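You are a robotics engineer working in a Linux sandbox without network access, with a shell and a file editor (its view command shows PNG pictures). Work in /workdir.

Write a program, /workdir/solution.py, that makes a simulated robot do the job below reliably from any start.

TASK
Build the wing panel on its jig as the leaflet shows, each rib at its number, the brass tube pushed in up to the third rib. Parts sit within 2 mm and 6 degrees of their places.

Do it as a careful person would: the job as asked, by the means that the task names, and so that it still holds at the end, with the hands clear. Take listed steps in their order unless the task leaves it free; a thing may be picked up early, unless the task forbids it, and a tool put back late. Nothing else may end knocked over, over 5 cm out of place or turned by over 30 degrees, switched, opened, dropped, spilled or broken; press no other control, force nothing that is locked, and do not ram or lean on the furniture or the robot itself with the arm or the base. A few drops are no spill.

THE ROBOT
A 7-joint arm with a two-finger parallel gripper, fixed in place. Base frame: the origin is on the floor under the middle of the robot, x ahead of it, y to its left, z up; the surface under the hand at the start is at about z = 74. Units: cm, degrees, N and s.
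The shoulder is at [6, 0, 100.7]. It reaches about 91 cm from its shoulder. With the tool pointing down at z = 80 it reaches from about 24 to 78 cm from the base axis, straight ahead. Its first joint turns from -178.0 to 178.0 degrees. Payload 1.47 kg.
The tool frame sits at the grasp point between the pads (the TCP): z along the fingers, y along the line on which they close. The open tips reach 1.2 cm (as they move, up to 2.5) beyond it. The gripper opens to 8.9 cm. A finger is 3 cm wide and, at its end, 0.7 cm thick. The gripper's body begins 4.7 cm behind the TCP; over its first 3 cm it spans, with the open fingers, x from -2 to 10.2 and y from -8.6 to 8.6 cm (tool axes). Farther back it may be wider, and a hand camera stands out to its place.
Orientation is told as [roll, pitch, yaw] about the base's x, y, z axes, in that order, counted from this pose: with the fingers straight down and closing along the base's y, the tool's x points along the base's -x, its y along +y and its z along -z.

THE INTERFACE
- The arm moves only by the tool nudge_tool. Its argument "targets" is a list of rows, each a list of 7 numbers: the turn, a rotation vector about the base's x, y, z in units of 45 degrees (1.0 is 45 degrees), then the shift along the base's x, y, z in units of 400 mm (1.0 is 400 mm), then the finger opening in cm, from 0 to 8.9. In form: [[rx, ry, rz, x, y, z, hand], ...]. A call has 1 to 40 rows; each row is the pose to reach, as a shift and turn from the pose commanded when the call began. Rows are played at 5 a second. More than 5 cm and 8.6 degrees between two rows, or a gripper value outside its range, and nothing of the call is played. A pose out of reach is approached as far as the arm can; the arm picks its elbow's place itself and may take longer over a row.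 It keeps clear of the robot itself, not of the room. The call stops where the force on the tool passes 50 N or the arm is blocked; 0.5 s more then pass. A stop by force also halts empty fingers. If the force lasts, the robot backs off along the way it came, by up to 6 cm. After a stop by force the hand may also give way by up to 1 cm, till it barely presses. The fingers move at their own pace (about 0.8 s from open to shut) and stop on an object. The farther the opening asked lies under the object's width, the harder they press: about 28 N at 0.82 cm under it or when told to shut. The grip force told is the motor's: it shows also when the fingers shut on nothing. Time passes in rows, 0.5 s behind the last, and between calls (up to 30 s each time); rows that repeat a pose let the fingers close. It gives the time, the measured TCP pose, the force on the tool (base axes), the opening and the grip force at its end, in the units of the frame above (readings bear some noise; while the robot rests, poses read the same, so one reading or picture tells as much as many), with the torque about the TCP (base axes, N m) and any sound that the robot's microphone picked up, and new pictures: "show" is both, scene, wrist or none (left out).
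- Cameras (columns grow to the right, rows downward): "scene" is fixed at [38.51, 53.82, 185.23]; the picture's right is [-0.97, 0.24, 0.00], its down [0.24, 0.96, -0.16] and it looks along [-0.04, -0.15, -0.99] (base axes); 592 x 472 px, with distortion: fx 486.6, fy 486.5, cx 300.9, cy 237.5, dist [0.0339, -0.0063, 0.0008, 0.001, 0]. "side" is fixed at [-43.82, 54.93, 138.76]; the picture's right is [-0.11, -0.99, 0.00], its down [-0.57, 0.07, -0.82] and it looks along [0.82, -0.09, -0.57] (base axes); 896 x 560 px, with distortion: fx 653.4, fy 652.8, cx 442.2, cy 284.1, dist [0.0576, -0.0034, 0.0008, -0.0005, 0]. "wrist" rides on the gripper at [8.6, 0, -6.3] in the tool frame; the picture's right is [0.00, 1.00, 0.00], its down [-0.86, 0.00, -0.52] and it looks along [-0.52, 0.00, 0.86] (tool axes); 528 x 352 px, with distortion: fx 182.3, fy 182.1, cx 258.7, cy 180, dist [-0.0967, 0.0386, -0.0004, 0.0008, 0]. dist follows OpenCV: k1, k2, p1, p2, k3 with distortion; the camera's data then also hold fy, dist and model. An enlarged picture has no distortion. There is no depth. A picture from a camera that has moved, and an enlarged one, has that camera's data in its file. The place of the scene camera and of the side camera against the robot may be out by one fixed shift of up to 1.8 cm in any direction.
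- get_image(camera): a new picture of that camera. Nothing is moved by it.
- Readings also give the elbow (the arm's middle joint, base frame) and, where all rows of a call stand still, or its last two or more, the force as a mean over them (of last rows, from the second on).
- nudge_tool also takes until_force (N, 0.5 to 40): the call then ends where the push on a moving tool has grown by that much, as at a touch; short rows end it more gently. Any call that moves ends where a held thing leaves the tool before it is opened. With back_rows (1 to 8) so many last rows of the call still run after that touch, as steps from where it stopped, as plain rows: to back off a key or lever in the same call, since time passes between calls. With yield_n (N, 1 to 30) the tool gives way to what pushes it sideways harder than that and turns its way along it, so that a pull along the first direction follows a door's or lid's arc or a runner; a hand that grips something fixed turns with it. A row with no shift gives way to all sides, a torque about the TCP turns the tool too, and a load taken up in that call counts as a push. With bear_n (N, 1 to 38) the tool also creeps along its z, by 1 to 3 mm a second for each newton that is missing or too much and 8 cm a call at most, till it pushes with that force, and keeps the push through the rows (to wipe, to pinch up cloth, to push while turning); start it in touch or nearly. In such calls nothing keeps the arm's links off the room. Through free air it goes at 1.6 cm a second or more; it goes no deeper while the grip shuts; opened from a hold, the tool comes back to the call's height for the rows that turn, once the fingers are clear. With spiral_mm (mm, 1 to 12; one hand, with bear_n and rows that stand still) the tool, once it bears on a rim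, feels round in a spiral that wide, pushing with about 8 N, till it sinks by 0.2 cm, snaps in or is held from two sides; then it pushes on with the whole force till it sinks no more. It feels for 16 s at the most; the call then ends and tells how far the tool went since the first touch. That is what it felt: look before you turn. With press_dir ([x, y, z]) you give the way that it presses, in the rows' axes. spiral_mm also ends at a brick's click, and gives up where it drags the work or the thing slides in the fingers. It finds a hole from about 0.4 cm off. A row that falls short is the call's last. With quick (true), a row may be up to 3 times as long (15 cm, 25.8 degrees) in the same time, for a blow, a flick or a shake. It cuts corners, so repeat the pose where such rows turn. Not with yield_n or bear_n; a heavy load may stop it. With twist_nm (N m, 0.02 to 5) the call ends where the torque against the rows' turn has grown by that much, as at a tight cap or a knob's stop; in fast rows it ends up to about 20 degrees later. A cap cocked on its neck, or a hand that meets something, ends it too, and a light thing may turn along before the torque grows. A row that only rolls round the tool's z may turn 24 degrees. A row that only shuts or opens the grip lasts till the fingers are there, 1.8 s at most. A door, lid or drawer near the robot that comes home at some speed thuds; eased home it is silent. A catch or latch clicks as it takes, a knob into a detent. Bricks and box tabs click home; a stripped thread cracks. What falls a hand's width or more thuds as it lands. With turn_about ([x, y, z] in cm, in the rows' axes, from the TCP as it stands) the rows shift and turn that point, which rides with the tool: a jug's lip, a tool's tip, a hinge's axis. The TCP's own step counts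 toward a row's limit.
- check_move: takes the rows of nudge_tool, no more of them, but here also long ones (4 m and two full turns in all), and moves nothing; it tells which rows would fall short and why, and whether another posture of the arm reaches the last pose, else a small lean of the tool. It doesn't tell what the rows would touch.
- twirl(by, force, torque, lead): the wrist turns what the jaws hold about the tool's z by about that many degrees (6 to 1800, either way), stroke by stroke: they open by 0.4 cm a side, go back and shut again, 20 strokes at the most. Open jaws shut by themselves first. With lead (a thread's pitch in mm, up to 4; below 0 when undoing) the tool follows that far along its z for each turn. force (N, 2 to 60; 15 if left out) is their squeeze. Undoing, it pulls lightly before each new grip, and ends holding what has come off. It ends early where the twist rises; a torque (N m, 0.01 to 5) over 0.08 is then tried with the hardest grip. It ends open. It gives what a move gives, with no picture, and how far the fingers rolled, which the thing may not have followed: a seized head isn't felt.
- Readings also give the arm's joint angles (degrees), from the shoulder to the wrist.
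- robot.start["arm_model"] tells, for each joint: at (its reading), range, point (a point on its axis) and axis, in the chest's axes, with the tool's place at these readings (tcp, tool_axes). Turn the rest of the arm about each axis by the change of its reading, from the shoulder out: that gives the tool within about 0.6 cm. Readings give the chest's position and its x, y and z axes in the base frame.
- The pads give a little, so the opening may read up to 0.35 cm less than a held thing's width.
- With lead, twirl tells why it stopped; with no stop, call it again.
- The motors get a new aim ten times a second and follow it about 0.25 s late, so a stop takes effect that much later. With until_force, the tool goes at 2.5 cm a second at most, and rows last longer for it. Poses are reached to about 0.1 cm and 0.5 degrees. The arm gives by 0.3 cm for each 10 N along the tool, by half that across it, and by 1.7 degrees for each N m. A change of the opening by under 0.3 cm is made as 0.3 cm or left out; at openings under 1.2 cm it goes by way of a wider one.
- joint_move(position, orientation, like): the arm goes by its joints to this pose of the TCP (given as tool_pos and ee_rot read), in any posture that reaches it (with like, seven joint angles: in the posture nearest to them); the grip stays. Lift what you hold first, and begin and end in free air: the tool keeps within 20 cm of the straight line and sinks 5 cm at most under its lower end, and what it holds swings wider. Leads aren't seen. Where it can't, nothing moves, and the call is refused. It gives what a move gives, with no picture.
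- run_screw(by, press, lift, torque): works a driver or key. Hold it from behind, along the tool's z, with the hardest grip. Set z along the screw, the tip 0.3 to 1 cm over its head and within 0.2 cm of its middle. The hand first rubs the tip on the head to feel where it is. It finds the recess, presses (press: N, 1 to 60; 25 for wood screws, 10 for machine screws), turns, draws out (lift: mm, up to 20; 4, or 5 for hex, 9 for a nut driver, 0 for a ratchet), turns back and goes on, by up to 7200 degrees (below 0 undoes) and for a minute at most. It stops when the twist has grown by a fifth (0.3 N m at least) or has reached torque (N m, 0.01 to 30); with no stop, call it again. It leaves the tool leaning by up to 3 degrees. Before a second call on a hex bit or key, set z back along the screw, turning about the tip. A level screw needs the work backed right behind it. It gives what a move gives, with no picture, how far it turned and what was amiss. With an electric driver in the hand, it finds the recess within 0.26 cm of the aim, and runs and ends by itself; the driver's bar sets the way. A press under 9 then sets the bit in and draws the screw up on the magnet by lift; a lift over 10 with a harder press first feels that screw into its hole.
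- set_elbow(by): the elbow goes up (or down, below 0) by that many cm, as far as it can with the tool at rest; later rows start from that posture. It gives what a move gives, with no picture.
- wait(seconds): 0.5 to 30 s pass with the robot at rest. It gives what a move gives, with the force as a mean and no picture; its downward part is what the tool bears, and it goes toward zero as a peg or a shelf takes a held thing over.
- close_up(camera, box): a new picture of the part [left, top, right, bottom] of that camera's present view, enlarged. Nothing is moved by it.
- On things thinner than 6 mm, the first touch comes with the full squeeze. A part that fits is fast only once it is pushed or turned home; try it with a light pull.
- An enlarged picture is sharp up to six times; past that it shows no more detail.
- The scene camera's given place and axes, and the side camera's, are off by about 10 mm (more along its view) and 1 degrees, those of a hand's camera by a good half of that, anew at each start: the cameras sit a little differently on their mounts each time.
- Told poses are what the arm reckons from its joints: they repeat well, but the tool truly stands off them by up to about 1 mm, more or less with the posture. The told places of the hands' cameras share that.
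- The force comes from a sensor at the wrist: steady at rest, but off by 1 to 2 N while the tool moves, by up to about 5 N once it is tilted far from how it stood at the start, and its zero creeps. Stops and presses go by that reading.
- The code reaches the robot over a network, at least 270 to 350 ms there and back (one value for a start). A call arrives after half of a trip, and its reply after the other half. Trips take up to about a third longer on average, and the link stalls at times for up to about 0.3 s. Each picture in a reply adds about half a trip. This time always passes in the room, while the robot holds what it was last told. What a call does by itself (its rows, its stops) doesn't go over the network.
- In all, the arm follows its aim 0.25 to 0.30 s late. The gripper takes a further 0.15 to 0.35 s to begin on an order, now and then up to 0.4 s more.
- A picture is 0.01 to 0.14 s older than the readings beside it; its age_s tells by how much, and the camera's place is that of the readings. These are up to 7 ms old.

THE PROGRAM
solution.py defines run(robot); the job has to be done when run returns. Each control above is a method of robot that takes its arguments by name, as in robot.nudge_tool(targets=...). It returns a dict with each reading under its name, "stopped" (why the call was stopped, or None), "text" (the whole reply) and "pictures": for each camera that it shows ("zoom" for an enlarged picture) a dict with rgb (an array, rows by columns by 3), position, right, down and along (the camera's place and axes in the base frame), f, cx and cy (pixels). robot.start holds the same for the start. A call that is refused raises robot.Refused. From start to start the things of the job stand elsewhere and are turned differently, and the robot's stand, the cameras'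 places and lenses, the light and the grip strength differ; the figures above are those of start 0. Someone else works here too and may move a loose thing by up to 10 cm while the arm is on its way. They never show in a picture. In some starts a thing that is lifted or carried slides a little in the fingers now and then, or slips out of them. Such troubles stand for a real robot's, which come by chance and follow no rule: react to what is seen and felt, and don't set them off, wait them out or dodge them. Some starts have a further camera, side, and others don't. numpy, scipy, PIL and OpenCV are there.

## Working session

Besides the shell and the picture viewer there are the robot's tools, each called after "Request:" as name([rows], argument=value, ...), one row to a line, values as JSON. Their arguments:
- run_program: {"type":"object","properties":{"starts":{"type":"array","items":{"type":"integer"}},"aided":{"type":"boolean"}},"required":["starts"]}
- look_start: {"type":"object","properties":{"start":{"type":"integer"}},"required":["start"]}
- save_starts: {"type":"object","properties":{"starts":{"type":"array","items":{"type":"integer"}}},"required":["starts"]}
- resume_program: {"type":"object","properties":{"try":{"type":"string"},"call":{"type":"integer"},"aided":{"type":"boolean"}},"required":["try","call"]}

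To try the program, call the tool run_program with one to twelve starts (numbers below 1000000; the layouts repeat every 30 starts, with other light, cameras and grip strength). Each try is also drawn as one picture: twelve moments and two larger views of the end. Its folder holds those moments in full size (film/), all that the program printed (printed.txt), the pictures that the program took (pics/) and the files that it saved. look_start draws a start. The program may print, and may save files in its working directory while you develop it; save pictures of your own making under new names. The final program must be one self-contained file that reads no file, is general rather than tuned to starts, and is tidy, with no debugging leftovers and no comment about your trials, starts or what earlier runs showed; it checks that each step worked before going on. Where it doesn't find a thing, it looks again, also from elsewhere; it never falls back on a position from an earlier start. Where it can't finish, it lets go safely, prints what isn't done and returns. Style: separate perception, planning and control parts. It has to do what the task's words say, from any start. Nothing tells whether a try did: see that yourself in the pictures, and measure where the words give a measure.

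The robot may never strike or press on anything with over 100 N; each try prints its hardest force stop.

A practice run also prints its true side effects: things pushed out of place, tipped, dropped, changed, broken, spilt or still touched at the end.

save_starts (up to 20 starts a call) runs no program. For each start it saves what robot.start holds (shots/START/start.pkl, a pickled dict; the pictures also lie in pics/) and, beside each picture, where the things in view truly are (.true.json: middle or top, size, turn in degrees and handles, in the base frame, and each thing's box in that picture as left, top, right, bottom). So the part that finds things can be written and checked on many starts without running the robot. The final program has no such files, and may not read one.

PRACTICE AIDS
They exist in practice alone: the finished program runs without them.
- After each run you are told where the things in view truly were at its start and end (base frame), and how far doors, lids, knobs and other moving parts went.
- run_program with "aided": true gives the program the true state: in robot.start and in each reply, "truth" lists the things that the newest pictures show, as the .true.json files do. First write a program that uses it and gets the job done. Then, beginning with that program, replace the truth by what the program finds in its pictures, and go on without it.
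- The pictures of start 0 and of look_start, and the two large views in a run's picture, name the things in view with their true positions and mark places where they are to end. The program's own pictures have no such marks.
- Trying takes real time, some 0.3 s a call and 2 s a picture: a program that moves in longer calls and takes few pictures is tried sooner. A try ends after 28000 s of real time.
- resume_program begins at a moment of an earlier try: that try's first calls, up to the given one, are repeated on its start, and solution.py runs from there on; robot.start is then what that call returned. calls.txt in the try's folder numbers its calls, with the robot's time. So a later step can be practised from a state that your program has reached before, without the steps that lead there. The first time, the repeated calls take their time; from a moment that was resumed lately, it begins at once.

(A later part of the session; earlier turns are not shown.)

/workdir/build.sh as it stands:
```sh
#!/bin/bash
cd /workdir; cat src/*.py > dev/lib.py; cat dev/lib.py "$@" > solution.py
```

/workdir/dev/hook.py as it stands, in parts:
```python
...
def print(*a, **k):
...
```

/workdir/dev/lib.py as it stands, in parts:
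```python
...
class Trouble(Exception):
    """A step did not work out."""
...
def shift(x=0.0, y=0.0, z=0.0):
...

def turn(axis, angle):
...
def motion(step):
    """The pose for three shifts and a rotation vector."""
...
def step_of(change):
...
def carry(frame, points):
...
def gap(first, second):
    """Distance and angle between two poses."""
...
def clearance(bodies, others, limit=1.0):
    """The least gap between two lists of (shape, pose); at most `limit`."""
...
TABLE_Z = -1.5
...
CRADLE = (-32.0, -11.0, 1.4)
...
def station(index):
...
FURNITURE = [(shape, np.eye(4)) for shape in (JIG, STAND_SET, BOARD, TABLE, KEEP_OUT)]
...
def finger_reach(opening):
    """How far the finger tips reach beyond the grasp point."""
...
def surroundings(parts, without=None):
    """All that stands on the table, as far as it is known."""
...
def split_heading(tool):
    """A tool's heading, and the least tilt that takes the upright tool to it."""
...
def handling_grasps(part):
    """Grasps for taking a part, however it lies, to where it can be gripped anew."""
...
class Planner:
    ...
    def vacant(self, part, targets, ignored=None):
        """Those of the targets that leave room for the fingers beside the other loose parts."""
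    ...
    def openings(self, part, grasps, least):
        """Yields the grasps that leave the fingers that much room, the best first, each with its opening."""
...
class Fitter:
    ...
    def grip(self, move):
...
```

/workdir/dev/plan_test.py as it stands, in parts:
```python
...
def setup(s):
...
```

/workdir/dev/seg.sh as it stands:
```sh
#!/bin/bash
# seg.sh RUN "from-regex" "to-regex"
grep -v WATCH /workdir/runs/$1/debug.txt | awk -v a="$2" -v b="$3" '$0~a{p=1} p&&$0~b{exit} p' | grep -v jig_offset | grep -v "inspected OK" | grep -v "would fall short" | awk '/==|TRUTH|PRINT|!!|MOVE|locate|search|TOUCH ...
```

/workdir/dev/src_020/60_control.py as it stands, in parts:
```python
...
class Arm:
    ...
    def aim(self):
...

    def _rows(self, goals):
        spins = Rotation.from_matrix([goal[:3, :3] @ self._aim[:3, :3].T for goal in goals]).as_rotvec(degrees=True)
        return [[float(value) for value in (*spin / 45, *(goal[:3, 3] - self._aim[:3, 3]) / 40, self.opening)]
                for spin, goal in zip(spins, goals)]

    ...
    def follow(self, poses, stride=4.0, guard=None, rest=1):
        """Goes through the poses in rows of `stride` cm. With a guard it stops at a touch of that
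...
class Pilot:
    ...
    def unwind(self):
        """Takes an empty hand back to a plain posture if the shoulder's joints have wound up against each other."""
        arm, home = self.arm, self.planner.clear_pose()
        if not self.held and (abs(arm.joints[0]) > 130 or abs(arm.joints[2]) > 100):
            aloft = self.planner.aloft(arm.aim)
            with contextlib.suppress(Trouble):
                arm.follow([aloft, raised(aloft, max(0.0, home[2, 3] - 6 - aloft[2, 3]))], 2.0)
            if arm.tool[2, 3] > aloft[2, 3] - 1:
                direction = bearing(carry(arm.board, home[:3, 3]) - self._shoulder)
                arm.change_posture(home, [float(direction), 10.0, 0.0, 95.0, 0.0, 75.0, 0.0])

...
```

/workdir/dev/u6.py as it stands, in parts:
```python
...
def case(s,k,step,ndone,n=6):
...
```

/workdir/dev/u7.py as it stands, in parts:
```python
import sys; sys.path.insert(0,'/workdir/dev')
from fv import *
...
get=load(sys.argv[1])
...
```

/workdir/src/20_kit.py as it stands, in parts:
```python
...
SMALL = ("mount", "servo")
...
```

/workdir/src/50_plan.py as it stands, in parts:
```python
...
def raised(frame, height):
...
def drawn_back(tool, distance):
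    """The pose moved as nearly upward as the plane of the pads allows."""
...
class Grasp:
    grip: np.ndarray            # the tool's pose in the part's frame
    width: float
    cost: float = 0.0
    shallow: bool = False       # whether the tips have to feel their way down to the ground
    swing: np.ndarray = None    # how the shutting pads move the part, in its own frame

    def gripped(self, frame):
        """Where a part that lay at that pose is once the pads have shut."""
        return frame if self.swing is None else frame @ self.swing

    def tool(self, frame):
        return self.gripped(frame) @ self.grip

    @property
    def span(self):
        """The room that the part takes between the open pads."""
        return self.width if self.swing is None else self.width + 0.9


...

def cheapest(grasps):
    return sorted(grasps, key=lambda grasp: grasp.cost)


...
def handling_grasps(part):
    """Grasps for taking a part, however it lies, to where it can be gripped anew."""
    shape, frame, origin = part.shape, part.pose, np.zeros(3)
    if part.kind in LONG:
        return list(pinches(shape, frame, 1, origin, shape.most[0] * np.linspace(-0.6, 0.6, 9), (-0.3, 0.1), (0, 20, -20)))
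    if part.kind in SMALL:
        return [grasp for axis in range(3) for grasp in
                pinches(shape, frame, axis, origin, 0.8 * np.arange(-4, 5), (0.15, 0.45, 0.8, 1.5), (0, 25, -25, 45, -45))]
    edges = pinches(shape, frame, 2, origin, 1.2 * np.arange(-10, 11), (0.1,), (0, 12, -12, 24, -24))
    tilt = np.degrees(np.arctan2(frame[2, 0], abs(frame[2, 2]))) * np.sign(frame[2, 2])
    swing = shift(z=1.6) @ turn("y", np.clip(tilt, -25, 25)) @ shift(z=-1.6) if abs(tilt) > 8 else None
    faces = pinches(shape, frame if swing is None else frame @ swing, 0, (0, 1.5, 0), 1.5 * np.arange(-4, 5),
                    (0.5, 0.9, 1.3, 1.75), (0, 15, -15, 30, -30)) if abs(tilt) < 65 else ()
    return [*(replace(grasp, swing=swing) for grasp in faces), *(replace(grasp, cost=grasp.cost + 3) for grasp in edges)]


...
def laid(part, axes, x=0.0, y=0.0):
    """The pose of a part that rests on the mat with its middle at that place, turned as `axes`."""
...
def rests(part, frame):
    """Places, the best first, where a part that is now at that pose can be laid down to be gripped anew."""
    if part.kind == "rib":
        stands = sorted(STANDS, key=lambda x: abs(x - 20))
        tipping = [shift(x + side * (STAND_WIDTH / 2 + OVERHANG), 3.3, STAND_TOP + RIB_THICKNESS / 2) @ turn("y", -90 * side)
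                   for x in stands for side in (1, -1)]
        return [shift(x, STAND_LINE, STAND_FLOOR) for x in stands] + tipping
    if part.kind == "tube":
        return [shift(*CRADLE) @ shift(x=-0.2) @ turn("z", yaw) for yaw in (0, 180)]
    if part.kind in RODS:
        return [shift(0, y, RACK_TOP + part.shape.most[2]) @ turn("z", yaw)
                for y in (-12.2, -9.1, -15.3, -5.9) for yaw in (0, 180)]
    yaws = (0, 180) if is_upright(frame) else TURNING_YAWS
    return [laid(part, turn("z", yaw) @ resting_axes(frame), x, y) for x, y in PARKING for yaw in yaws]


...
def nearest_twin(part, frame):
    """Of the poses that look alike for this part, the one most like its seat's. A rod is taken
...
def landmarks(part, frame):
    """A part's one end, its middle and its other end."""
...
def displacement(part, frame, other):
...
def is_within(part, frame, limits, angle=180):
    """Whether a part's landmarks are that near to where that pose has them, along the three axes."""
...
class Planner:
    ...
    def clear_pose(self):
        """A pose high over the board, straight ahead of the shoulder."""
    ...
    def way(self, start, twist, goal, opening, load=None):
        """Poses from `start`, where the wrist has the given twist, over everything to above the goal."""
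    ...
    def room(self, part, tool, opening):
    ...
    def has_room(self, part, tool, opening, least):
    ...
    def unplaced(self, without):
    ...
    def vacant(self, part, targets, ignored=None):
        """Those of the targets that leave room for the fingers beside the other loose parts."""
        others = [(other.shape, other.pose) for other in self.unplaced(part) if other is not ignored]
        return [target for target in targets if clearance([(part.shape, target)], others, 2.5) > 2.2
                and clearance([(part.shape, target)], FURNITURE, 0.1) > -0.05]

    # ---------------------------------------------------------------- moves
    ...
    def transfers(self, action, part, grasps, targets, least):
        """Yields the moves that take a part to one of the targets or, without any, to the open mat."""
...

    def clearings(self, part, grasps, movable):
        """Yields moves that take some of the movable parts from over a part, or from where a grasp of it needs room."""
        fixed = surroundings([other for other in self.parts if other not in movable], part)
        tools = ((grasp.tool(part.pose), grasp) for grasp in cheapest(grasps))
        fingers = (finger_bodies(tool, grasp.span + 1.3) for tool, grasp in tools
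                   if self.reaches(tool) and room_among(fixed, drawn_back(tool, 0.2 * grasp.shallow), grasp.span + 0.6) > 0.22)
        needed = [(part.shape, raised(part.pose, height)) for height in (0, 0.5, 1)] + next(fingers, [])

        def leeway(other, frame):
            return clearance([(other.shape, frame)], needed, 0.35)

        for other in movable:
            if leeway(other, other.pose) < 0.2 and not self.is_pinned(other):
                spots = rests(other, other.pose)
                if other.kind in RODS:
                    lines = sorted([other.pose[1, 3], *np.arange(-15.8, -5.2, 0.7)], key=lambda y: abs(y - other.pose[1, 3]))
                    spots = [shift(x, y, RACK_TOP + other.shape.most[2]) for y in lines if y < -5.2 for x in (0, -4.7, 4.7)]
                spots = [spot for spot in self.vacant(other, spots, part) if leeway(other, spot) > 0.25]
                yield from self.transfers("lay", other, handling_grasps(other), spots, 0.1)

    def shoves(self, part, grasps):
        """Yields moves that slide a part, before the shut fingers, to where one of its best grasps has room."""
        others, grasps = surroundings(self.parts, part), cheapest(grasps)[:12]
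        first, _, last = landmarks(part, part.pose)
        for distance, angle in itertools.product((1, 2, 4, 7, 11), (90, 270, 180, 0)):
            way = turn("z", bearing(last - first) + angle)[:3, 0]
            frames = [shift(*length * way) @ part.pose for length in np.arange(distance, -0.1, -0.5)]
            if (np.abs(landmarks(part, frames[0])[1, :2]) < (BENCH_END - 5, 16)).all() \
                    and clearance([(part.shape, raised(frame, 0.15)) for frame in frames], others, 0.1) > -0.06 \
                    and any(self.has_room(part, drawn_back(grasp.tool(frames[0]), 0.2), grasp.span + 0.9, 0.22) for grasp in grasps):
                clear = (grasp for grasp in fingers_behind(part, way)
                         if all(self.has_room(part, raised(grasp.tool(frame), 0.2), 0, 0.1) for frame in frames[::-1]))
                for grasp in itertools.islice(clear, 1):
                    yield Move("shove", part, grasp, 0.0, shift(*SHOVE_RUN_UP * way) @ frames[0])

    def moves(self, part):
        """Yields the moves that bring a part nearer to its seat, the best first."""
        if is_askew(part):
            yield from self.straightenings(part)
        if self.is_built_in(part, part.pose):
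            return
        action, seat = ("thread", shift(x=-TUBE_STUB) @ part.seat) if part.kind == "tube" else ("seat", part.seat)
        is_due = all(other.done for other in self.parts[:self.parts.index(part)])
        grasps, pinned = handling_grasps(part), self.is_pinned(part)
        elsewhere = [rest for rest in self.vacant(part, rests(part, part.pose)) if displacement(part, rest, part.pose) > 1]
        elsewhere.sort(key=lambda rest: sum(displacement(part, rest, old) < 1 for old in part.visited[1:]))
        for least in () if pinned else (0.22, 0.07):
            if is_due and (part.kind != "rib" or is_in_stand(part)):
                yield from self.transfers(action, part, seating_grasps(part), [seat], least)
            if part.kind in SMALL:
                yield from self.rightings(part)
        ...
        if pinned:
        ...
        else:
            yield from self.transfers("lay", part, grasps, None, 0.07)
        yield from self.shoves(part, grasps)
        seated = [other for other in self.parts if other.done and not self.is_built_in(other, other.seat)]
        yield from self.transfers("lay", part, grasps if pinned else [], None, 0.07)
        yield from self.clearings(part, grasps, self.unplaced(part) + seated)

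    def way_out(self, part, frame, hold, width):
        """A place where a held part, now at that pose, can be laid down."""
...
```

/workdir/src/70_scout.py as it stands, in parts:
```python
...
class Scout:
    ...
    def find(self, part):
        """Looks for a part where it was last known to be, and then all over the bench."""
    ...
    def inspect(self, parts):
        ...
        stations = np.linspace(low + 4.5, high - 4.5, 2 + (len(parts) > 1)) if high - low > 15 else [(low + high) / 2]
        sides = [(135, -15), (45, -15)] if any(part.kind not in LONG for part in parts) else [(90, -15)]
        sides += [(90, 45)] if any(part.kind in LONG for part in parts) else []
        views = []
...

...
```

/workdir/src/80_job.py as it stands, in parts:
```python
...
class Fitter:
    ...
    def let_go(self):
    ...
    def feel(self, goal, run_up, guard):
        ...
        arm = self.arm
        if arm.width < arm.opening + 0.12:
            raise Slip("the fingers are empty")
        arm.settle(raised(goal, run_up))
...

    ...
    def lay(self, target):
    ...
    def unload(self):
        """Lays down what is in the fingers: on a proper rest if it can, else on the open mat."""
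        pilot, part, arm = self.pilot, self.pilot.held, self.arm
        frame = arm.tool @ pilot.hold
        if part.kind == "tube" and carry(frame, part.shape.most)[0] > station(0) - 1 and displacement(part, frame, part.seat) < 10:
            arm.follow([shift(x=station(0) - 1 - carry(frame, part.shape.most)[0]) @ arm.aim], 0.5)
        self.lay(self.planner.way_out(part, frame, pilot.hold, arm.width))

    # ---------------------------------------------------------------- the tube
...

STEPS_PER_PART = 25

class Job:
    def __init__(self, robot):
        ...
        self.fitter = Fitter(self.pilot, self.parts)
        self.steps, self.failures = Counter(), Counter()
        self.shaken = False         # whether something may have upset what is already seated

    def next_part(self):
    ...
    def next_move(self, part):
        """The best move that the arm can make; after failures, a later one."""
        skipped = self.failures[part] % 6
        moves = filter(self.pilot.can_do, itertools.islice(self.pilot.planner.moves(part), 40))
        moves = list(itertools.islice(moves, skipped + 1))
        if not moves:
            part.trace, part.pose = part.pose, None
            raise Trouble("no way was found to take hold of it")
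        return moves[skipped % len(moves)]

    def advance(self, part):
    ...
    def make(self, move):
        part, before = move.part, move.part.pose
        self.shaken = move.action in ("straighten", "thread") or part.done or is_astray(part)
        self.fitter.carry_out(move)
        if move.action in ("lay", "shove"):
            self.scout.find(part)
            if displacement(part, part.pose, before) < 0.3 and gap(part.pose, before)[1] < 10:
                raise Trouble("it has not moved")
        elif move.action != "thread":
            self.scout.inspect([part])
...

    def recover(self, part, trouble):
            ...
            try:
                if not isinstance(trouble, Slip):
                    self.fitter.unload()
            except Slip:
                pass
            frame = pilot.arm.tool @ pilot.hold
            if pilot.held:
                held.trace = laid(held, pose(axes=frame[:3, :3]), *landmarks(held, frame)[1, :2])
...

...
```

```bash
cd /workdir && python3 - <<'E'
def sub(p,old,new,n=1):
    s=open(p).read(); assert s.count(old)==n,(p,old,s.count(old)); open(p,'w').write(s.replace(old,new))
P='src/50_plan.py'
sub(P,'''    return [*(replace(grasp, swing=swing) for grasp in faces), *(replace(grasp, cost=grasp.cost + 3) for grasp in edges)]''',
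'''    return [*(replace(grasp, swing=swing) for grasp in faces),
            *(replace(grasp, cost=grasp.cost + 3) for grasp in edges if grasp.width > 1.7)]''')
sub(P,'''        return [shift(*CRADLE) @ shift(x=-0.2) @ turn("z", yaw) for yaw in (0, 180)]''',
'''        return [shift(*CRADLE) @ shift(x=x) @ turn("z", yaw) for x in (-0.2, -1.3) for yaw in (0, 180)]''')
sub(P,'''        """Those of the targets that leave room for the fingers beside the other loose parts."""
        others = [(other.shape, other.pose) for other in self.unplaced(part) if other is not ignored]
        return [target for target in targets if clearance([(part.shape, target)], others, 2.5) > 2.2
                and clearance([(part.shape, target)], FURNITURE, 0.1) > -0.05]
''','''        """Those of the targets that are free; first those that leave room for the fingers beside the other loose parts."""
        others = [(other.shape, other.pose) for other in self.unplaced(part) if other is not ignored]
        gaps = [(clearance([(part.shape, target)], others, 2.2), target) for target in targets
                if clearance([(part.shape, target)], FURNITURE, 0.1) > -0.05]
        return [target for room, target in sorted(gaps, key=lambda pair: -pair[0]) if room > (0.6 if part.kind == "rib" else 2.1)]
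''')
sub(P,'''if displacement(part, rest, part.pose) > 1]
''','''
                     if displacement(part, nearest_twin(part, rest), part.pose) > 1]
''')
sub(P,'''rests(part, part.pose)) \n''','''rests(part, part.pose))\n''')
sub(P,'''    def shoves(self, part, grasps):
        """Yields moves that slide a part, before the shut fingers, to where one of its best grasps has room."""
        others, grasps = surroundings(self.parts, part), cheapest(grasps)[:12]
        first, _, last = landmarks(part, part.pose)
        for distance, angle in itertools.product((1, 2, 4, 7, 11), (90, 270, 180, 0)):
''','''    def shoves(self, part, grasps):
        """Yields moves that slide a part, before the shut fingers, to where one of its best grasps has room;
        without any grasps, just as far as it will go."""
        others, grasps = surroundings(self.parts, part), cheapest(grasps)[:12]
        first, _, last = landmarks(part, part.pose)
        for distance, angle in itertools.product((1, 2, 4, 7, 11) if grasps else (14, 7, 3), (90, 270, 180, 0)):
''')
sub(P,'''                    and any(self.has_room(part, drawn_back(grasp.tool(frames[0]), 0.2), grasp.span + 0.9, 0.22) for grasp in grasps):
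''','''                    and (not grasps or any(self.has_room(part, drawn_back(grasp.tool(frames[0]), 0.2), grasp.span + 0.9, 0.22)
                                           for grasp in grasps)):
''')
sub(P,'''        yield from self.clearings(part, grasps, self.unplaced(part) + seated)
''','''        yield from self.clearings(part, grasps, self.unplaced(part) + seated)
        yield from self.shoves(part, [])
''')
sub(P,'''def cheapest(grasps):''','''def is_alike(move, other):
    """Whether two moves take hold of the same part in much the same way."""
    if move.part is not other.part or move.action != other.action:
        return False
    first, second = move.grasp.grip, other.grasp.grip
    if move.action not in ("lay", "shove"):
        return np.allclose(first, second)
    tips = carry(first - second, (0, 0, finger_reach(move.grasp.width)))
    return np.linalg.norm(tips) < 0.7 and abs(first[:3, 1] @ second[:3, 1]) > 0.9


def cheapest(grasps):''')
C='src/60_control.py'
sub(C,'''if the shoulder's joints have wound up against each other."""
        arm, home = self.arm, self.planner.clear_pose()
        if not self.held and (abs(arm.joints[0]) > 130 or abs(arm.joints[2]) > 100):''','''if the arm's joints have wound up against each other."""
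        arm, home = self.arm, self.planner.clear_pose()
        if not self.held and (np.abs(arm.joints[:5:2]) > (130, 100, 100)).any():''')
S='src/70_scout.py'
sub(S,'''[(135, -15), (45, -15)] if any''','''[(45, -15), (135, -15)] if any''')
sub(S,'''[(90, 45)] if any''','''[(210, 0)] if any''')
J='src/80_job.py'
sub(J,'''        """Lays down what is in the fingers: on a proper rest if it can, else on the open mat."""
        pilot, part, arm = self.pilot, self.pilot.held, self.arm
        frame = arm.tool @ pilot.hold
        if part.kind == "tube" and carry(frame, part.shape.most)[0] > station(0) - 1 and displacement(part, frame, part.seat) < 10:
            arm.follow([shift(x=station(0) - 1 - carry(frame, part.shape.most)[0]) @ arm.aim], 0.5)
        self.lay(self.planner.way_out(part, frame, pilot.hold, arm.width))
''','''        """Lays down what is in the fingers: on a proper rest if it can, else on the open mat, else right below."""
        pilot, part, arm = self.pilot, self.pilot.held, self.arm
        frame = arm.tool @ pilot.hold
        with contextlib.suppress(Trouble):
            if part.kind == "tube" and displacement(part, frame, part.seat) < 10:
                arm.follow([shift(x=min(0.0, station(0) - 1 - carry(frame, part.shape.most)[0])) @ arm.aim], 0.5)
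            self.lay(self.planner.way_out(part, frame, pilot.hold, arm.width))
        if pilot.held and arm.is_holding:
            with contextlib.suppress(Trouble):
                arm.follow([raised(arm.aim, TABLE_Z - arm.aim[2, 3])], 0.3, guard=4)
            self.let_go()
''')
sub(J,'''        if arm.width < arm.opening + 0.12:
            raise Slip''','''        if not arm.is_holding:
            raise Slip''')
sub(C,'''    def _rows(self, goals):''','''    @property
    def is_holding(self):
        return self.width > self.opening + 0.12

    def _rows(self, goals):''')
sub(J,'''        self.steps, self.failures = Counter(), Counter()
''','''        self.steps, self.failures = Counter(), Counter()
        self.tries = []             # the latest moves, each with the pose that its part had
''')
sub(J,'''        """The best move that the arm can make; after failures, a later one."""
        skipped = self.failures[part] % 6
        moves = filter(self.pilot.can_do, itertools.islice(self.pilot.planner.moves(part), 40))
        moves = list(itertools.islice(moves, skipped + 1))
        if not moves:
            part.trace, part.pose = part.pose, None
            raise Trouble("no way was found to take hold of it")
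        return moves[skipped % len(moves)]
''','''        """The best move that the arm can make, but none like those that have left their part where it was."""
        self.tries = [(move, before) for move, before in self.tries if is_within(move.part, before, 0.8, 15)]
        fresh = (move for move in self.pilot.planner.moves(part) if not any(is_alike(move, old) for old, _ in self.tries))
        for move in filter(self.pilot.can_do, itertools.islice(fresh, 40)):
            self.tries.append((move, move.part.pose))
            return move
        self.tries, part.trace, part.pose = [], part.pose, None
        raise Trouble("no way was found to take hold of it")
''')
sub(J,'''            self.scout.find(part)
            if displacement(part, part.pose, before) < 0.3 and gap(part.pose, before)[1] < 10:
                raise Trouble("it has not moved")
''','''            self.scout.find(part)
''')
sub(J,'''        part, before = move.part, move.part.pose
''','''        part = move.part
''')
sub(J,'''            try:
                if not isinstance(trouble, Slip):
                    self.fitter.unload()
            except Slip:
                pass
''','''            if not isinstance(trouble, Slip):
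                self.tries = self.tries[:-1]
                self.fitter.unload()
''')
sub(J,"STEPS_PER_PART = 25","STEPS_PER_PART = 30")
E
./build.sh; cat > dev/u9.py <<'E'
from u6 import *
case(3,1,[24,-11.3,.15,-69.28,-69.28,-69.28],1)
case(8,8,[21.6,2.7,.1,.6,-56.7,1.8],8)
case(8,8,[21.9,2.6,.15,1.6,-90,1.5],8)
case(8,8,[21.9,-11.4,.15,1.6,-90,1.5],8)
case(2,5,[-13.2,3.1,3.4,-5.6,-89,10.6],5)
case(0,9,[33,-10,.5,171.7,-54.1,0],9)
E
python3 dev/u9.py
```

```text
case rib W1 [24, -11.3, 0.15, -69.28, -69.28, -69.28]
   rib W1 lay [ 24.  -11.2   0.2 -69.3 -69.3 -69.3] [ 2.5 -0.   1.2] w 2.4 -180 [0. 0. 0.] 3.7 True t 5.2
case rib W8 [21.6, 2.7, 0.1, 0.6, -56.7, 1.8]
   rib W8 shove [ 22.1 -12.1   0.1   0.6 -56.7   1.8] [2.  8.7 1.4] w 0 2 [-0.  0.  0.] 0.0 False t 5.2
   rib W8 lay [25.5  2.   0.6  0.   0.   0. ] [0.  0.6 4.6] w 0.3 88 [-15. -31.   0.] 1.8 False t 0.4
case rib W8 [21.9, 2.6, 0.15, 1.6, -90, 1.5]
   rib W8 shove [ 22.3  -9.2   0.2   1.6 -90.    1.5] [2.4 8.8 0.3] w 0 2 [-0.  0.  0.] 0.0 True t 1.1
   rib W8 lay [ 27.5   3.3   1.3   0.  -90.    0. ] [2.5 0.  1.2] w 2.4 92 [ 0. -0.  0.] 3.0 True t 0.1
case rib W8 [21.9, -11.4, 0.15, 1.6, -90, 1.5]
   rib W8 lay [ 27.5   3.3   1.3   0.  -90.    0. ] [2.5 0.  1.2] w 2.4 92 [ 0. -0.  0.] 3.7 True t 0.1
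case rib W5 [-13.2, 3.1, 3.4, -5.6, -89, 10.6]
   rib W1 lay [30.7  2.   0.6  0.   0.   0. ] [0.  3.  3.4] w 0.3 90 [0. 0. 0.] 0.9 False t 1.0
   rib W5 lay [ 43.1   3.3   1.3   0.  -90.    0. ] [2.4 2.7 1.1] w 2.1 93 [12.  2.  0.] 2.7 False t 0.3
case servo mount [33, -10, 0.5, 171.7, -54.1, 0]
   servo mount lay [ 33.  -10.    2.9 107.3 -33.8 107.3] [ 0.2  0.  -2.2] w 2.0 145 [36. 51.  0.] 3.3 False t 0.1
```

```bash
cd /workdir && python3 dev/u8.py | sed 's/np.//g; s/float64//g' | sed -n 5,12p;
```

```text
[array([28.7,  3.3,  1.3,  0. , 90. ,  0. ]), array([30.7,  2. ,  0.6,  0. ,  0. ,  0. ])]
88
[ 2.5 -0.   1.2] 2.39 5.4 -180 [0. 0. 0.] True 0.3 [(False_, (-1.5)), (False_, (-2.79))]
[ 2.5 -0.   1.2] 2.39 5.4 0 [0. 0. 0.] True 0.3 [(False_, (-1.5)), (False_, (-2.79))]
[ 2.5 -1.2  1.2] 2.38 5.65 -180 [0. 0. 0.] True 0.3 [(False_, (-1.5)), (False_, (-2.79))]
[ 2.5 -1.2  1.2] 2.38 5.65 0 [0. 0. 0.] True 0.3 [(False_, (-1.5)), (False_, (-2.79))]
[2.5 1.2 1.2] 2.39 5.65 -180 [0. 0. 0.] True 0.3 [(False_, (-1.5)), (False_, (-2.79))]
[2.5 1.2 1.2] 2.39 5.65 0 [0. 0. 0.] True 0.3 [(False_, (-1.5)), (False_, (-2.79))]
```

```bash
cd /workdir && cat > dev/ed.py <<'E'
def sub(p,old,new,n=1):
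    p={'P':'src/50_plan.py','C':'src/60_control.py','S':'src/70_scout.py','J':'src/80_job.py','F':'src/35_find.py','T':'src/30_track.py','K':'src/20_kit.py','G':'src/10_geometry.py','H':'src/00_head.py'}.get(p,p)
    s=open('/workdir/'+p).read(); assert s.count(old)==n,(p,old,s.count(old)); open('/workdir/'+p,'w').write(s.replace(old,new))
E
cd dev && python3 - <<'E'
from ed import sub
sub('P',"(0.6 if part.kind","(0.2 if part.kind")
sub('P','''    def clearings(self, part, grasps, movable):
        """Yields moves that take some of the movable parts from over a part, or from where a grasp of it needs room."""
''','''    def clearings(self, part, grasps, movable, places=()):
        """Yields moves that take some of the movable parts from over a part, from where a grasp
        of it needs room, or from places where it might be laid."""
''')
sub('P','''        needed = [(part.shape, raised(part.pose, height)) for height in (0, 0.5, 1)] + next(fingers, [])
''','''        frames = [*places, *(raised(part.pose, height) for height in (0, 0.5, 1))]
        needed = [(part.shape, frame) for frame in frames] + next(fingers, [])
''')
sub('P','''        else:
            yield from self.transfers("lay", part, grasps, None, 0.07)
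''','''        else:
            small = [other for other in self.unplaced(part) if other.kind in SMALL]
            yield from self.clearings(part, [], small, rests(part, part.pose) if part.kind == "rib" else ())
            yield from self.transfers("lay", part, grasps, None, 0.07)
''')
E
cd ..; ./build.sh; python3 dev/u9.py | head -4;  W=190 dev/seg.sh 023_start64 "^\[(5[6-9].|6[0-9].)\]" "^\[7[5-9].\]" | grep -v "TRUTH \(sighted\|gripped\|exam\)" | awk '/TOUCH/{n++; if(n>5) next} !/TOUCH/{n=0} {print}' | head -60
```

```text
case rib W1 [24, -11.3, 0.15, -69.28, -69.28, -69.28]
   rib W1 lay [ 24.  -11.2   0.2 -69.3 -69.3 -69.3] [ 2.5 -0.   1.2] w 2.4 -180 [0. 0. 0.] 3.7 True t 10.1
case rib W8 [21.6, 2.7, 0.1, 0.6, -56.7, 1.8]
   rib W8 shove [ 22.1 -12.1   0.1   0.6 -56.7   1.8] [2.  8.7 1.4] w 0 2 [-0.  0.  0.] 0.0 False t 5.7
[18] move TOUCH at [0.01 6.99 4.6] togo [-0.01 0.01 -2.5] f [0.1 0.1 0.7] w 0.0
[39] fit#10 search servo
[46] fit#11 locate servo guess [31.8 -9.5 1.2 -90.8 -0.5 -123.6] -> [31.8 -9.6 1.4 -0.1 0.2 -165.3] t 10.1
[46] fit#12 search servo mount
[53] fit#13 locate servo mount guess [42.9 -4.8 0.8 6.9 -6. 11.] -> [43. -5.2 0.5 -0.2 0.2 -4.] t 2.8
[53] == lower spar step 1 clock 147.2 joints [7. 6. 9. 132. -1. 42. 62.]
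[55] MOVE lower spar seat from [0. -12.1 1.4 -0. -0. 0.] grip [0. 0. 1.7] hd 0 tilt [0. -0. 0.] op 1.9
[70] TRUTH in hand lower spar [0.02 -0.02 0.21] tilt 0 yaw -45.0 ft [83.2, 83.9] at [0.1 3.3 8.2]
[74] move TOUCH at [-0.11 3.35 4.5] togo [0.08 -0.05 -0.92] f [0.1 0. 1.2] w 0.59
[88] == rib W1 step 1 clock 205.5 joints [24. 28. 36. 100. -13. 72. 18.]
[89] MOVE rib W1 seat from [30.7 2.1 0.6 -0.2 0. 0.1] grip [-0. 2.7 2.8] hd 90 tilt [-0. 0. 0.] op 1.6
[101] FORCED drop rib W1 row 2 at [25.5 2.1 7.4 -0.2 -0. -0.]
[103] PRINT rib W1: it slipped out of the fingers
[103] == rib W1 step 2 clock 233.0 joints [10. 14. 36. 122. -11. 47. 8.]
[109] fit#26 locate rib W1 guess [20.4 2.2 0. -0.2 0.2 -0.2] -> [24.4 2.1 0.2 -0.6 -90.4 -0.7] t 9.8
[121] == rib W1 step 3 clock 274.5 joints [37. 25. 20. 100. -6. 72. 14.]
[122] MOVE rib W1 lay to [32.7 3.3 1.3 0. -90. 0.] from [24.4 2.1 0.2 -0.6 -90.4 -0.7] grip [2.5 -6. 0.7] hd 89 tilt [-0. -0. 0.] op 1.1
[131] move TOUCH at [23.61 -3.84 2.6] togo [0.02 -0.1 -0.58] f [-0.1 0.6 0.9] w 1.16
[135] PRINT rib W1: the fingers missed it
[135] == rib W1 step 4 clock 300.8 joints [24. 2. 16. 143. -2. 34. -2.]
[142] fit#35 locate rib W1 guess [24.4 2. 0.2 -0.6 -90.4 -0.6] -> [24.4 2.2 0.2 -0.9 -90.4 -1.] t 3.0
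[144] MOVE rib W1 lay to [32.7 3.3 1.3 0. -90. 0.] from [24.4 2.2 0.2 -0.9 -90.4 -1.] grip [2.8 9.1 0.7] hd 89 tilt [12. -1. 0.] op 2.7
[154] move TOUCH at [23.92 11.33 2.83] togo [0.02 0.01 -0.47] f [-0.1 -0. 1.4] w 2.77
[164] move TOUCH at [31.97 12.32 3.51] togo [-0.01 0.04 -0.5] f [-0.6 0.7 1.1] w 1.35
[172] fit#37 locate rib W1 guess [32.7 3.3 0.8 0.1 -90.1 -0.3] -> [33. 3.2 0.2 0.5 -43.7 2.1] t 9.4
[172] == rib W1 step 5 clock 376.6 joints [31. 18. 3. 115. -1. 47. 79.]
[174] MOVE rib W1 lay to [30.7 2. 0.6 0. 0. 0.] from [33. 3.2 0.2 0.5 -43.7 2.1] grip [0. -0. 3.8] hd 92 tilt [1. -19. 0.] op 2.1
[190] move TOUCH at [30.73 2.09 4.33] togo [-0.03 -0.04 -0.82] f [-0.3 0.4 0.9] w 0.26
[198] fit#39 locate rib W1 guess [30.7 2. 0.4 -0.1 0.2 -0.1] -> [30.7 2.1 0.6 -0.2 0.2 -0.4] t 1.7
[198] == rib W1 step 6 clock 435.7 joints [34. 16. -0. 118. 0. 46. 79.]
[200] MOVE rib W1 seat from [30.7 2.1 0.6 -0.2 0.2 -0.4] grip [-0. 2.5 2.9] hd 90 tilt [5. 0. 0.] op 1.6
[215] TRUTH in hand rib W1 [-0.01 0.01 0.23] tilt 2 yaw -45.0 ft [82.8, 85.7] at [-15.7 7.3 8.8]
[219] move TOUCH at [-15.8 5.84 5.75] togo [0.01 -0.04 -1.08] f [-0.2 0.2 0.3] w 0.26
[227] == rib W2 step 1 clock 486.9 joints [61. 41. 18. 75. 3. 69. 74.]
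[228] MOVE rib W2 seat from [-30.7 2. 0.6 -0.1 0. 0.1] grip [-0. 2.7 2.8] hd 90 tilt [-0. 0. 0.] op 1.6
[241] FORCED drop rib W2 row 1 at [-28.5 2.1 7.4 -0.2 0. 0.]
[243] PRINT rib W2: it slipped out of the fingers
[243] == rib W2 step 2 clock 515.2 joints [75. 46. 19. 71. -15. 66. 50.]
[249] fit#47 locate rib W2 guess [-24.2 2.4 0. -0.1 -0.1 0.2] -> [-26.6 2.4 0.1 -0.4 -0.1 -0.] t 9.1
[276] == rib W2 step 3 clock 581.6 joints [62. 8. -7. 122. 1. 49. 9.]
[277] MOVE rib W5 lay to [30.7 2. 0.6 0. 0. 0.] from [-25.5 2. 0.6 -0.2 0. 0.1] grip [0. 4.5 4.3] hd 90 tilt [-0. 0. 0.] op 0.9
[287] move TOUCH at [-25.52 6.55 4.75] togo [0.05 -0.05 -0.51] f [-0.3 -0.1 1.8] w 0.92
[298] move TOUCH at [30.67 6.53 4.77] togo [0.03 0.01 -0.97] f [-0.5 0.2 0.7] w 0.26
[306] fit#63 locate rib W5 guess [30.7 2. 0.6 0.2 -0.1 -0.3] -> [30.7 1.9 0.6 -0.3 -0.1 -0.2] t 1.7
[306] == rib W2 step 4 clock 648.6 joints [52. 14. -19. 121. 7. 46. 74.]
[307] MOVE rib W2 lay to [-25.5 2. 0.6 0. 0. 0.] from [-26.6 2.4 0.1 -0.4 -0.1 -0.] grip [0. 1.5 3.] hd 90 tilt [-0. -0. 0.] op 1.6
[325] move TOUCH at [-25.54 3.52 4.45] togo [0.04 -0.03 -1.88] f [-0.1 -0.6 1.1] w 0.26
[330] move TOUCH at [-25.45 3.51 4.43] togo [0.03 -0.01 -1.86] f [-0.4 -0.3 0.8] w 0.26
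[335] move TOUCH at [-25.64 3.47 5.08] togo [0.06 0.02 -2.51] f [-0.1 -0.1 1.1] w 0.33
[340] move TOUCH at [-25.42 3.47 4.49] togo [0.08 0.02 -1.92] f [-0.6 -0.4 1.2] w 0.26
[345] move TOUCH at [-25.67 3.41 5.05] togo [0.01 0.08 -2.48] f [0.5 -0.5 1.2] w 0.33
[358] fit#65 locate rib W2 guess [-25.4 2. 1.5 -0.1 -0. 0.2] -> [-25.5 2. 0.6 -0.3 0. 0.2] t 7.5
[358] == rib W2 step 5 clock 735.8 joints [91. 50. -5. 62. 5. 69. 131.]
[359] MOVE rib W2 seat from [-25.5 2. 0.6 -0.3 0. 0.2] grip [-0. 2.7 2.8] hd 90 tilt [-0. 0. 0.] op 1.6
[372] !! stopped in row 4: the held thing left the tool; the commanded pose is now the measured one
[372] PRINT rib W2: it slipped out of the fingers
[372] == rib W2 step 6 clock 766.9 joints [81. 47. 11. 68. -9. 66. 48.]
[378] fit#68 locate rib W2 guess [-25.5 2.1 0.1 -0.3 0.1 -0.1] -> [-25.5 2. 0.6 -0.3 0.1 -0.2] t 2.9
[405] == rib W2 step 7 clock 827.6 joints [76. 9. -21. 122. 4. 50. 7.]
[406] MOVE rib W2 seat from [-25.5 2. 0.6 -0.3 0.1 -0.2] grip [-0. 2.7 2.8] hd 90 tilt [-0. 0. 0.] op 1.6awk: warning: escape sequence `\[' treated as plain `['
awk: warning: escape sequence `\]' treated as plain `]'
```

```bash
cd /workdir && (cd dev; python3 -c "
from ed import sub
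sub('P','grasp.width > 1.7','grasp.width > 1.3')"); ./build.sh; cat > dev/u8.py <<'E'
from u6 import *
parts,pl=setup(3)
for p in parts[:1]: p.pose=p.seat; p.done=True
part=parts[1]; part.pose=motion(np.array([24,-11.3,.15,-69.28,-69.28,-69.28])); m=parts[9]
print([step_of(v).round(1) for v in pl.vacant(part,rests(part,part.pose))])
print([step_of(v).round(1) for v in pl.vacant(m,rests(m,m.pose),part)])
print(clearance([(m.shape,m.pose)],[(part.shape,r) for r in rests(part,part.pose)],.35))
for g,o in itertools.islice(pl.openings(m,handling_grasps(m),.1),3): print(g.grip[:3,3],split_heading(g.tool(m.pose)),o)
for mv in itertools.islice(pl.clearings(part,[],[m],rests(part,part.pose)),2): print(mv.part.name,step_of(mv.target))
E
python3 dev/u8.py | sed 's/np.//g; s/float64//g'
```

```text
[array([28.7,  3.3,  1.3,  0. , 90. ,  0. ]), array([30.7,  2. ,  0.6,  0. ,  0. ,  0. ])]
[array([ 33. , -10. ,   0.6,   0. ,   0. ,   0. ]), array([ 33. , -10. ,   0.6,   0. ,   0. , 180. ]), array([ 28. , -10. ,   0.6,   0. ,   0. ,   0. ]), array([ 28. , -10. ,   0.6,   0. ,   0. , 180. ])]
0.1499999999999997
[0.   0.   2.17] ((-89.00000000000001), array([0., 0., 0.])) 3.3
[0.   0.   2.17] ((91.0), array([0., 0., 0.])) 3.3
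[0.    0.    1.907] ((-179.0), array([0., 0., 0.])) 6.5
```

```bash
cd /workdir && (cd dev; python3 -c "
from ed import sub
sub('P','(28, -10), (33, 13), (-32, 13)]','(28, -10), (33, -15), (-32, -15.3), (33, 13), (-32, 13)]')"); ./build.sh; python3 dev/u9.py | head -4; W=190 dev/seg.sh 023_start64 "== rib W5 step 1 " "== rib W7 step 1 " | grep -v "TRUTH \(sighted\|gripped\|exam\)" | awk '/TOUCH/{n++; if(n>4) next} !/TOUCH/{n=0} {print}' | cut -c1-150 | head -64
```

```text
case rib W1 [24, -11.3, 0.15, -69.28, -69.28, -69.28]
   servo mount lay [ 33.  -15.    0.6   0.    0.    0. ] [0.  0.  2.2] w 2.0 -89 [0. 0. 0.] 3.3 False t 6.8
   rib W1 lay [ 32.7   3.3   1.3   0.  -90.    0. ] [ 2.5 -0.   1.2] w 2.4 -180 [0. 0. 0.] 3.7 True t 0.2
case rib W8 [21.6, 2.7, 0.1, 0.6, -56.7, 1.8]
[616] == rib W5 step 1 clock 1244.7 joints [68. 27. -8. 94. 18. 67. 53.]
[617] MOVE rib W5 seat from [30.7 1.9 0.6 -0.3 -0.1 -0.2] grip [-0. 2.7 2.8] hd 90 tilt [-0. -0. 0.] op 1.6
[632] TRUTH in hand rib W5 [0.02 -0. -1.11] tilt 0 yaw -45.0 ft [81.5, 84.0] at [2.2 5.7 7.4]
[635] move TOUCH at [2.25 5.96 6.62] togo [0.02 -0.01 -2.15] f [-0.9 0.2 0.6] w 0.26
[640] move TOUCH at [2.19 5.93 6.61] togo [0. 0.02 -2.14] f [0.1 0.2 0.8] w 0.26
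[645] move TOUCH at [2.28 5.88 6.64] togo [-0.01 -0.01 -2.17] f [-1.6 2.7 -0.3] w 0.26
[650] move TOUCH at [2.2 6.05 6.6] togo [0.07 -0.02 -2.13] f [-0.4 -0.5 0.7] w 0.26
[721] PRINT rib W5: it did not go in
[727] move TOUCH at [30.75 4.65 4.64] togo [-0.05 0.02 -2.16] f [-0.4 -0.1 0.9] w 0.26
[732] move TOUCH at [30.64 4.75 4.6] togo [-0.02 -0.07 -2.12] f [-0.1 -0.7 0.9] w 0.26
[737] move TOUCH at [30.76 4.68 4.63] togo [0.02 -0. -2.15] f [-0.7 -0.3 1.] w 0.26
[742] move TOUCH at [30.55 4.71 4.62] togo [-0.01 -0.03 -2.14] f [1.1 -0.6 1.3] w 0.33
[753] == rib W5 step 2 clock 1443.8 joints [42. 19. -9. 123. 5. 38. -16.]
[760] fit#125 locate rib W5 guess [30.7 2. 1.7 0. 0.3 0.1] -> [30.7 2. 0.6 -0.4 0.1 -0.1] t 7.8
[787] TRUTH inspected BAD lower spar [0.08 -0. 0.03] tilt 1 yaw -44.0 ft [78.1, 79.3] at [-0. 3.5 3.3]
[787] TRUTH inspected BAD rib W3 [0.04 0.05 0.08] tilt 1 yaw -45.0 ft [78.1, 80.8] at [-6.7 6.6 4.]
[787] TRUTH inspected BAD rib W4 [-0.02 0.02 0.12] tilt 2 yaw -45.0 ft [78.1, 80.9] at [-2.3 6.3 4.1]
[793] TRUTH inspected BAD rib W4 [-0.02 0.03 0.12] tilt 2 yaw -45.0 ft [78.1, 80.9] at [-2.3 6.3 4.1]
[799] TRUTH inspected BAD rib W3 [0.04 0.05 0.08] tilt 1 yaw -45.0 ft [78.1, 80.8] at [-6.7 6.6 4.]
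[811] TRUTH inspected BAD lower spar [0.06 0.03 0.04] tilt 1 yaw -44.0 ft [78.1, 79.3] at [-0. 3.5 3.3]
[811] == rib W4 step 7 clock 1551.5 joints [86. 28. -38. 100. 18. 74. -4.]
[814] MOVE rib W4 lay to [-30.7 2. 0.6 0. 0. 0.] from [-2.2 3.4 2.8 -2. -0.8 -0.] grip [0. 1.4 3.4] hd 90 tilt [-0. -1. 0.] op 1.2
[832] move TOUCH at [-30.73 3.33 4.] togo [0.03 0.02 -1.02] f [-0.6 -0.6 1.6] w 0.26
[840] fit#156 locate rib W4 guess [-30.7 2. 0.6 0.1 -0.2 0.2] -> [-30.7 1.9 0.6 -0.3 -0.2 0.2] t 1.8
[840] == rib W3 step 2 clock 1606.4 joints [106. 59. -38. 48. 32. 80. 124.]
[869] TRUTH inspected BAD lower spar [0.07 -0. 0.09] tilt 1 yaw -44.0 ft [78.1, 79.3] at [-0. 3.5 3.3]
[881] TRUTH inspected BAD lower spar [0.06 0.03 0.05] tilt 1 yaw -44.0 ft [78.1, 79.3] at [-0. 3.5 3.3]
[881] == rib W3 step 3 clock 1679.3 joints [52. 24. 2. 100. 2. 72. 8.]
[882] MOVE rib W3 lay to [-25.5 2. 0.6 0. 0. 0.] from [-6.8 3.4 2.8 -1.4 -0.8 0.] grip [0. 2.9 3.] hd 90 tilt [0. -1. 0.] op 1.6
[900] move TOUCH at [-25.47 4.96 3.53] togo [-0.03 0. -1.01] f [-0.7 -0.3 1.1] w 0.26
[908] fit#180 locate rib W3 guess [-25.4 2. 0.6 -0.2 -0.2 0.1] -> [-25.4 1.9 0.6 -0.4 -0.1 -0.] t 1.4
[908] == rib W3 step 4 clock 1732.7 joints [92. 49. -5. 64. 4. 67. 131.]
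[935] TRUTH inspected BAD lower spar [0.04 0. 0.1] tilt 1 yaw -44.0 ft [78.1, 79.3] at [-0. 3.5 3.3]
[949] TRUTH inspected BAD lower spar [0.08 0.03 0.03] tilt 1 yaw -44.0 ft [78.1, 79.3] at [-0. 3.5 3.3]
[949] == rib W3 step 5 clock 1804.3 joints [50. 24. 5. 100. 0. 72. 9.]
[950] MOVE rib W3 seat from [-25.4 1.9 0.6 -0.4 -0.1 -0.] grip [-0. 2.7 2.8] hd 90 tilt [-0. -0. 0.] op 1.6
[965] TRUTH in hand rib W3 [0.04 0.02 0.09] tilt 0 yaw -45.0 ft [82.7, 85.2] at [-6.7 6.6 8.6]
[969] move TOUCH at [-6.75 6.03 5.39] togo [-0.01 -0.05 -0.99] f [-0.7 -0.1 1.1] w 0.26
[977] == rib W4 step 8 clock 1855.7 joints [62. 30. 6. 90. 12. 66. 61.]
[979] MOVE rib W4 seat from [-30.7 1.9 0.6 -0.3 -0.2 0.2] grip [-0. 2.1 2.8] hd 90 tilt [-0. -0. 0.] op 1.6
[994] TRUTH in hand rib W4 [0. 0.11 0.1] tilt 0 yaw -45.0 ft [82.8, 85.2] at [-2.2 6.2 8.6]
[998] move TOUCH at [-2.27 5.31 5.48] togo [0.01 0.08 -0.99] f [-1. -0.4 1.5] w 0.26
[1007] == rib W5 step 3 clock 1906.8 joints [58. 27. 5. 95. 12. 66. 57.]
[1009] MOVE rib W5 seat from [30.7 2. 0.6 -0.4 0.1 -0.1] grip [-0. 2.1 2.8] hd 90 tilt [-0. 0. 0.] op 1.6
[1023] TRUTH in hand rib W5 [-0.03 0.09 0.1] tilt 0 yaw -45.0 ft [82.7, 85.1] at [2.2 5.9 8.5]
[1027] move TOUCH at [2.25 5.44 5.34] togo [0.02 -0.04 -0.98] f [-0.6 -0.3 2.4] w 0.26
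[1035] == rib W6 step 1 clock 1953.7 joints [53. 24. 5. 99. 12. 65. 52.]
[1036] MOVE rib W6 seat from [35.9 2. 0.6 -0.1 0. 0.1] grip [-0. 2.7 2.8] hd 90 tilt [-0. 0. 0.] op 1.6
[1049] FORCED drop rib W6 row 8 at [16.5 2.9 7.1 -0. 0. 0.]
[1051] PRINT rib W6: it slipped out of the fingers
[1051] == rib W6 step 2 clock 1983.3 joints [48. 14. 7. 119. -2. 47. 12.]
[1057] fit#222 locate rib W6 guess [11.6 3.1 0. 0.1 0.2 -0.1] -> [17. 3.2 3.6 -17.4 -94.7 2.1] t 7.3
[1084] == rib W6 step 3 clock 2048.4 joints [60. 8. -4. 123. 1. 49. 10.]
[1085] MOVE rib W6 lay to [32.7 3.3 1.3 0. -90. 0.] from [17. 3.2 3.6 -17.4 -94.7 2.1] grip [2.3 -2.2 1.2] hd 82 tilt [11. -8. 0.] op 3.3
[1101] move TOUCH at [31.47 1.07 3.7] togo [0.02 0. -1.11] f [-0.9 0.1 1.1] w 2.38
[1109] fit#241 locate rib W6 guess [32.7 3.3 1.5 -0. -90.6 0.2] -> [32.3 3.2 0. -0.6 -0.1 -0.7] t 6.7
[1109] == rib W6 step 4 clock 2099.6 joints [72. 20. -41. 118. 18. 48. 66.]
[1136] == rib W6 step 5 clock 2149.9 joints [77. 9. -23. 123. 5. 49. 7.]
[1137] MOVE rib W6 lay to [30.7 2. 0.6 0. 0. 0.] from [32.3 3.2 0. -0.6 -0.1 -0.7] grip [0. 1.5 3.] hd 89 tilt [-0. -0. 0.] op 1.6
[1155] move TOUCH at [30.78 3.44 3.68] togo [-0.08 0.02 -1.03] f [-0.8 -0. 1.8] w 0.26
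[1163] fit#260 locate rib W6 guess [30.8 2. 0.6 -0.2 0.1 0.2] -> [30.7 1.9 0.6 -0.4 0.1 -0.3] t 1.7
[1163] == rib W6 step 6 clock 2203.6 joints [74. 17. -42. 121. 16. 47. 68.]
[1164] MOVE rib W6 seat from [30.7 1.9 0.6 -0.4 0.1 -0.3] grip [-0. 2.7 2.8] hd 90 tilt [-0. 0. 0.] op 1.6
[1179] TRUTH in hand rib W6 [0.04 0.12 -0.89] tilt 1 yaw -45.0 ft [81.6, 84.1] at [6.8 5.5 7.4]
```

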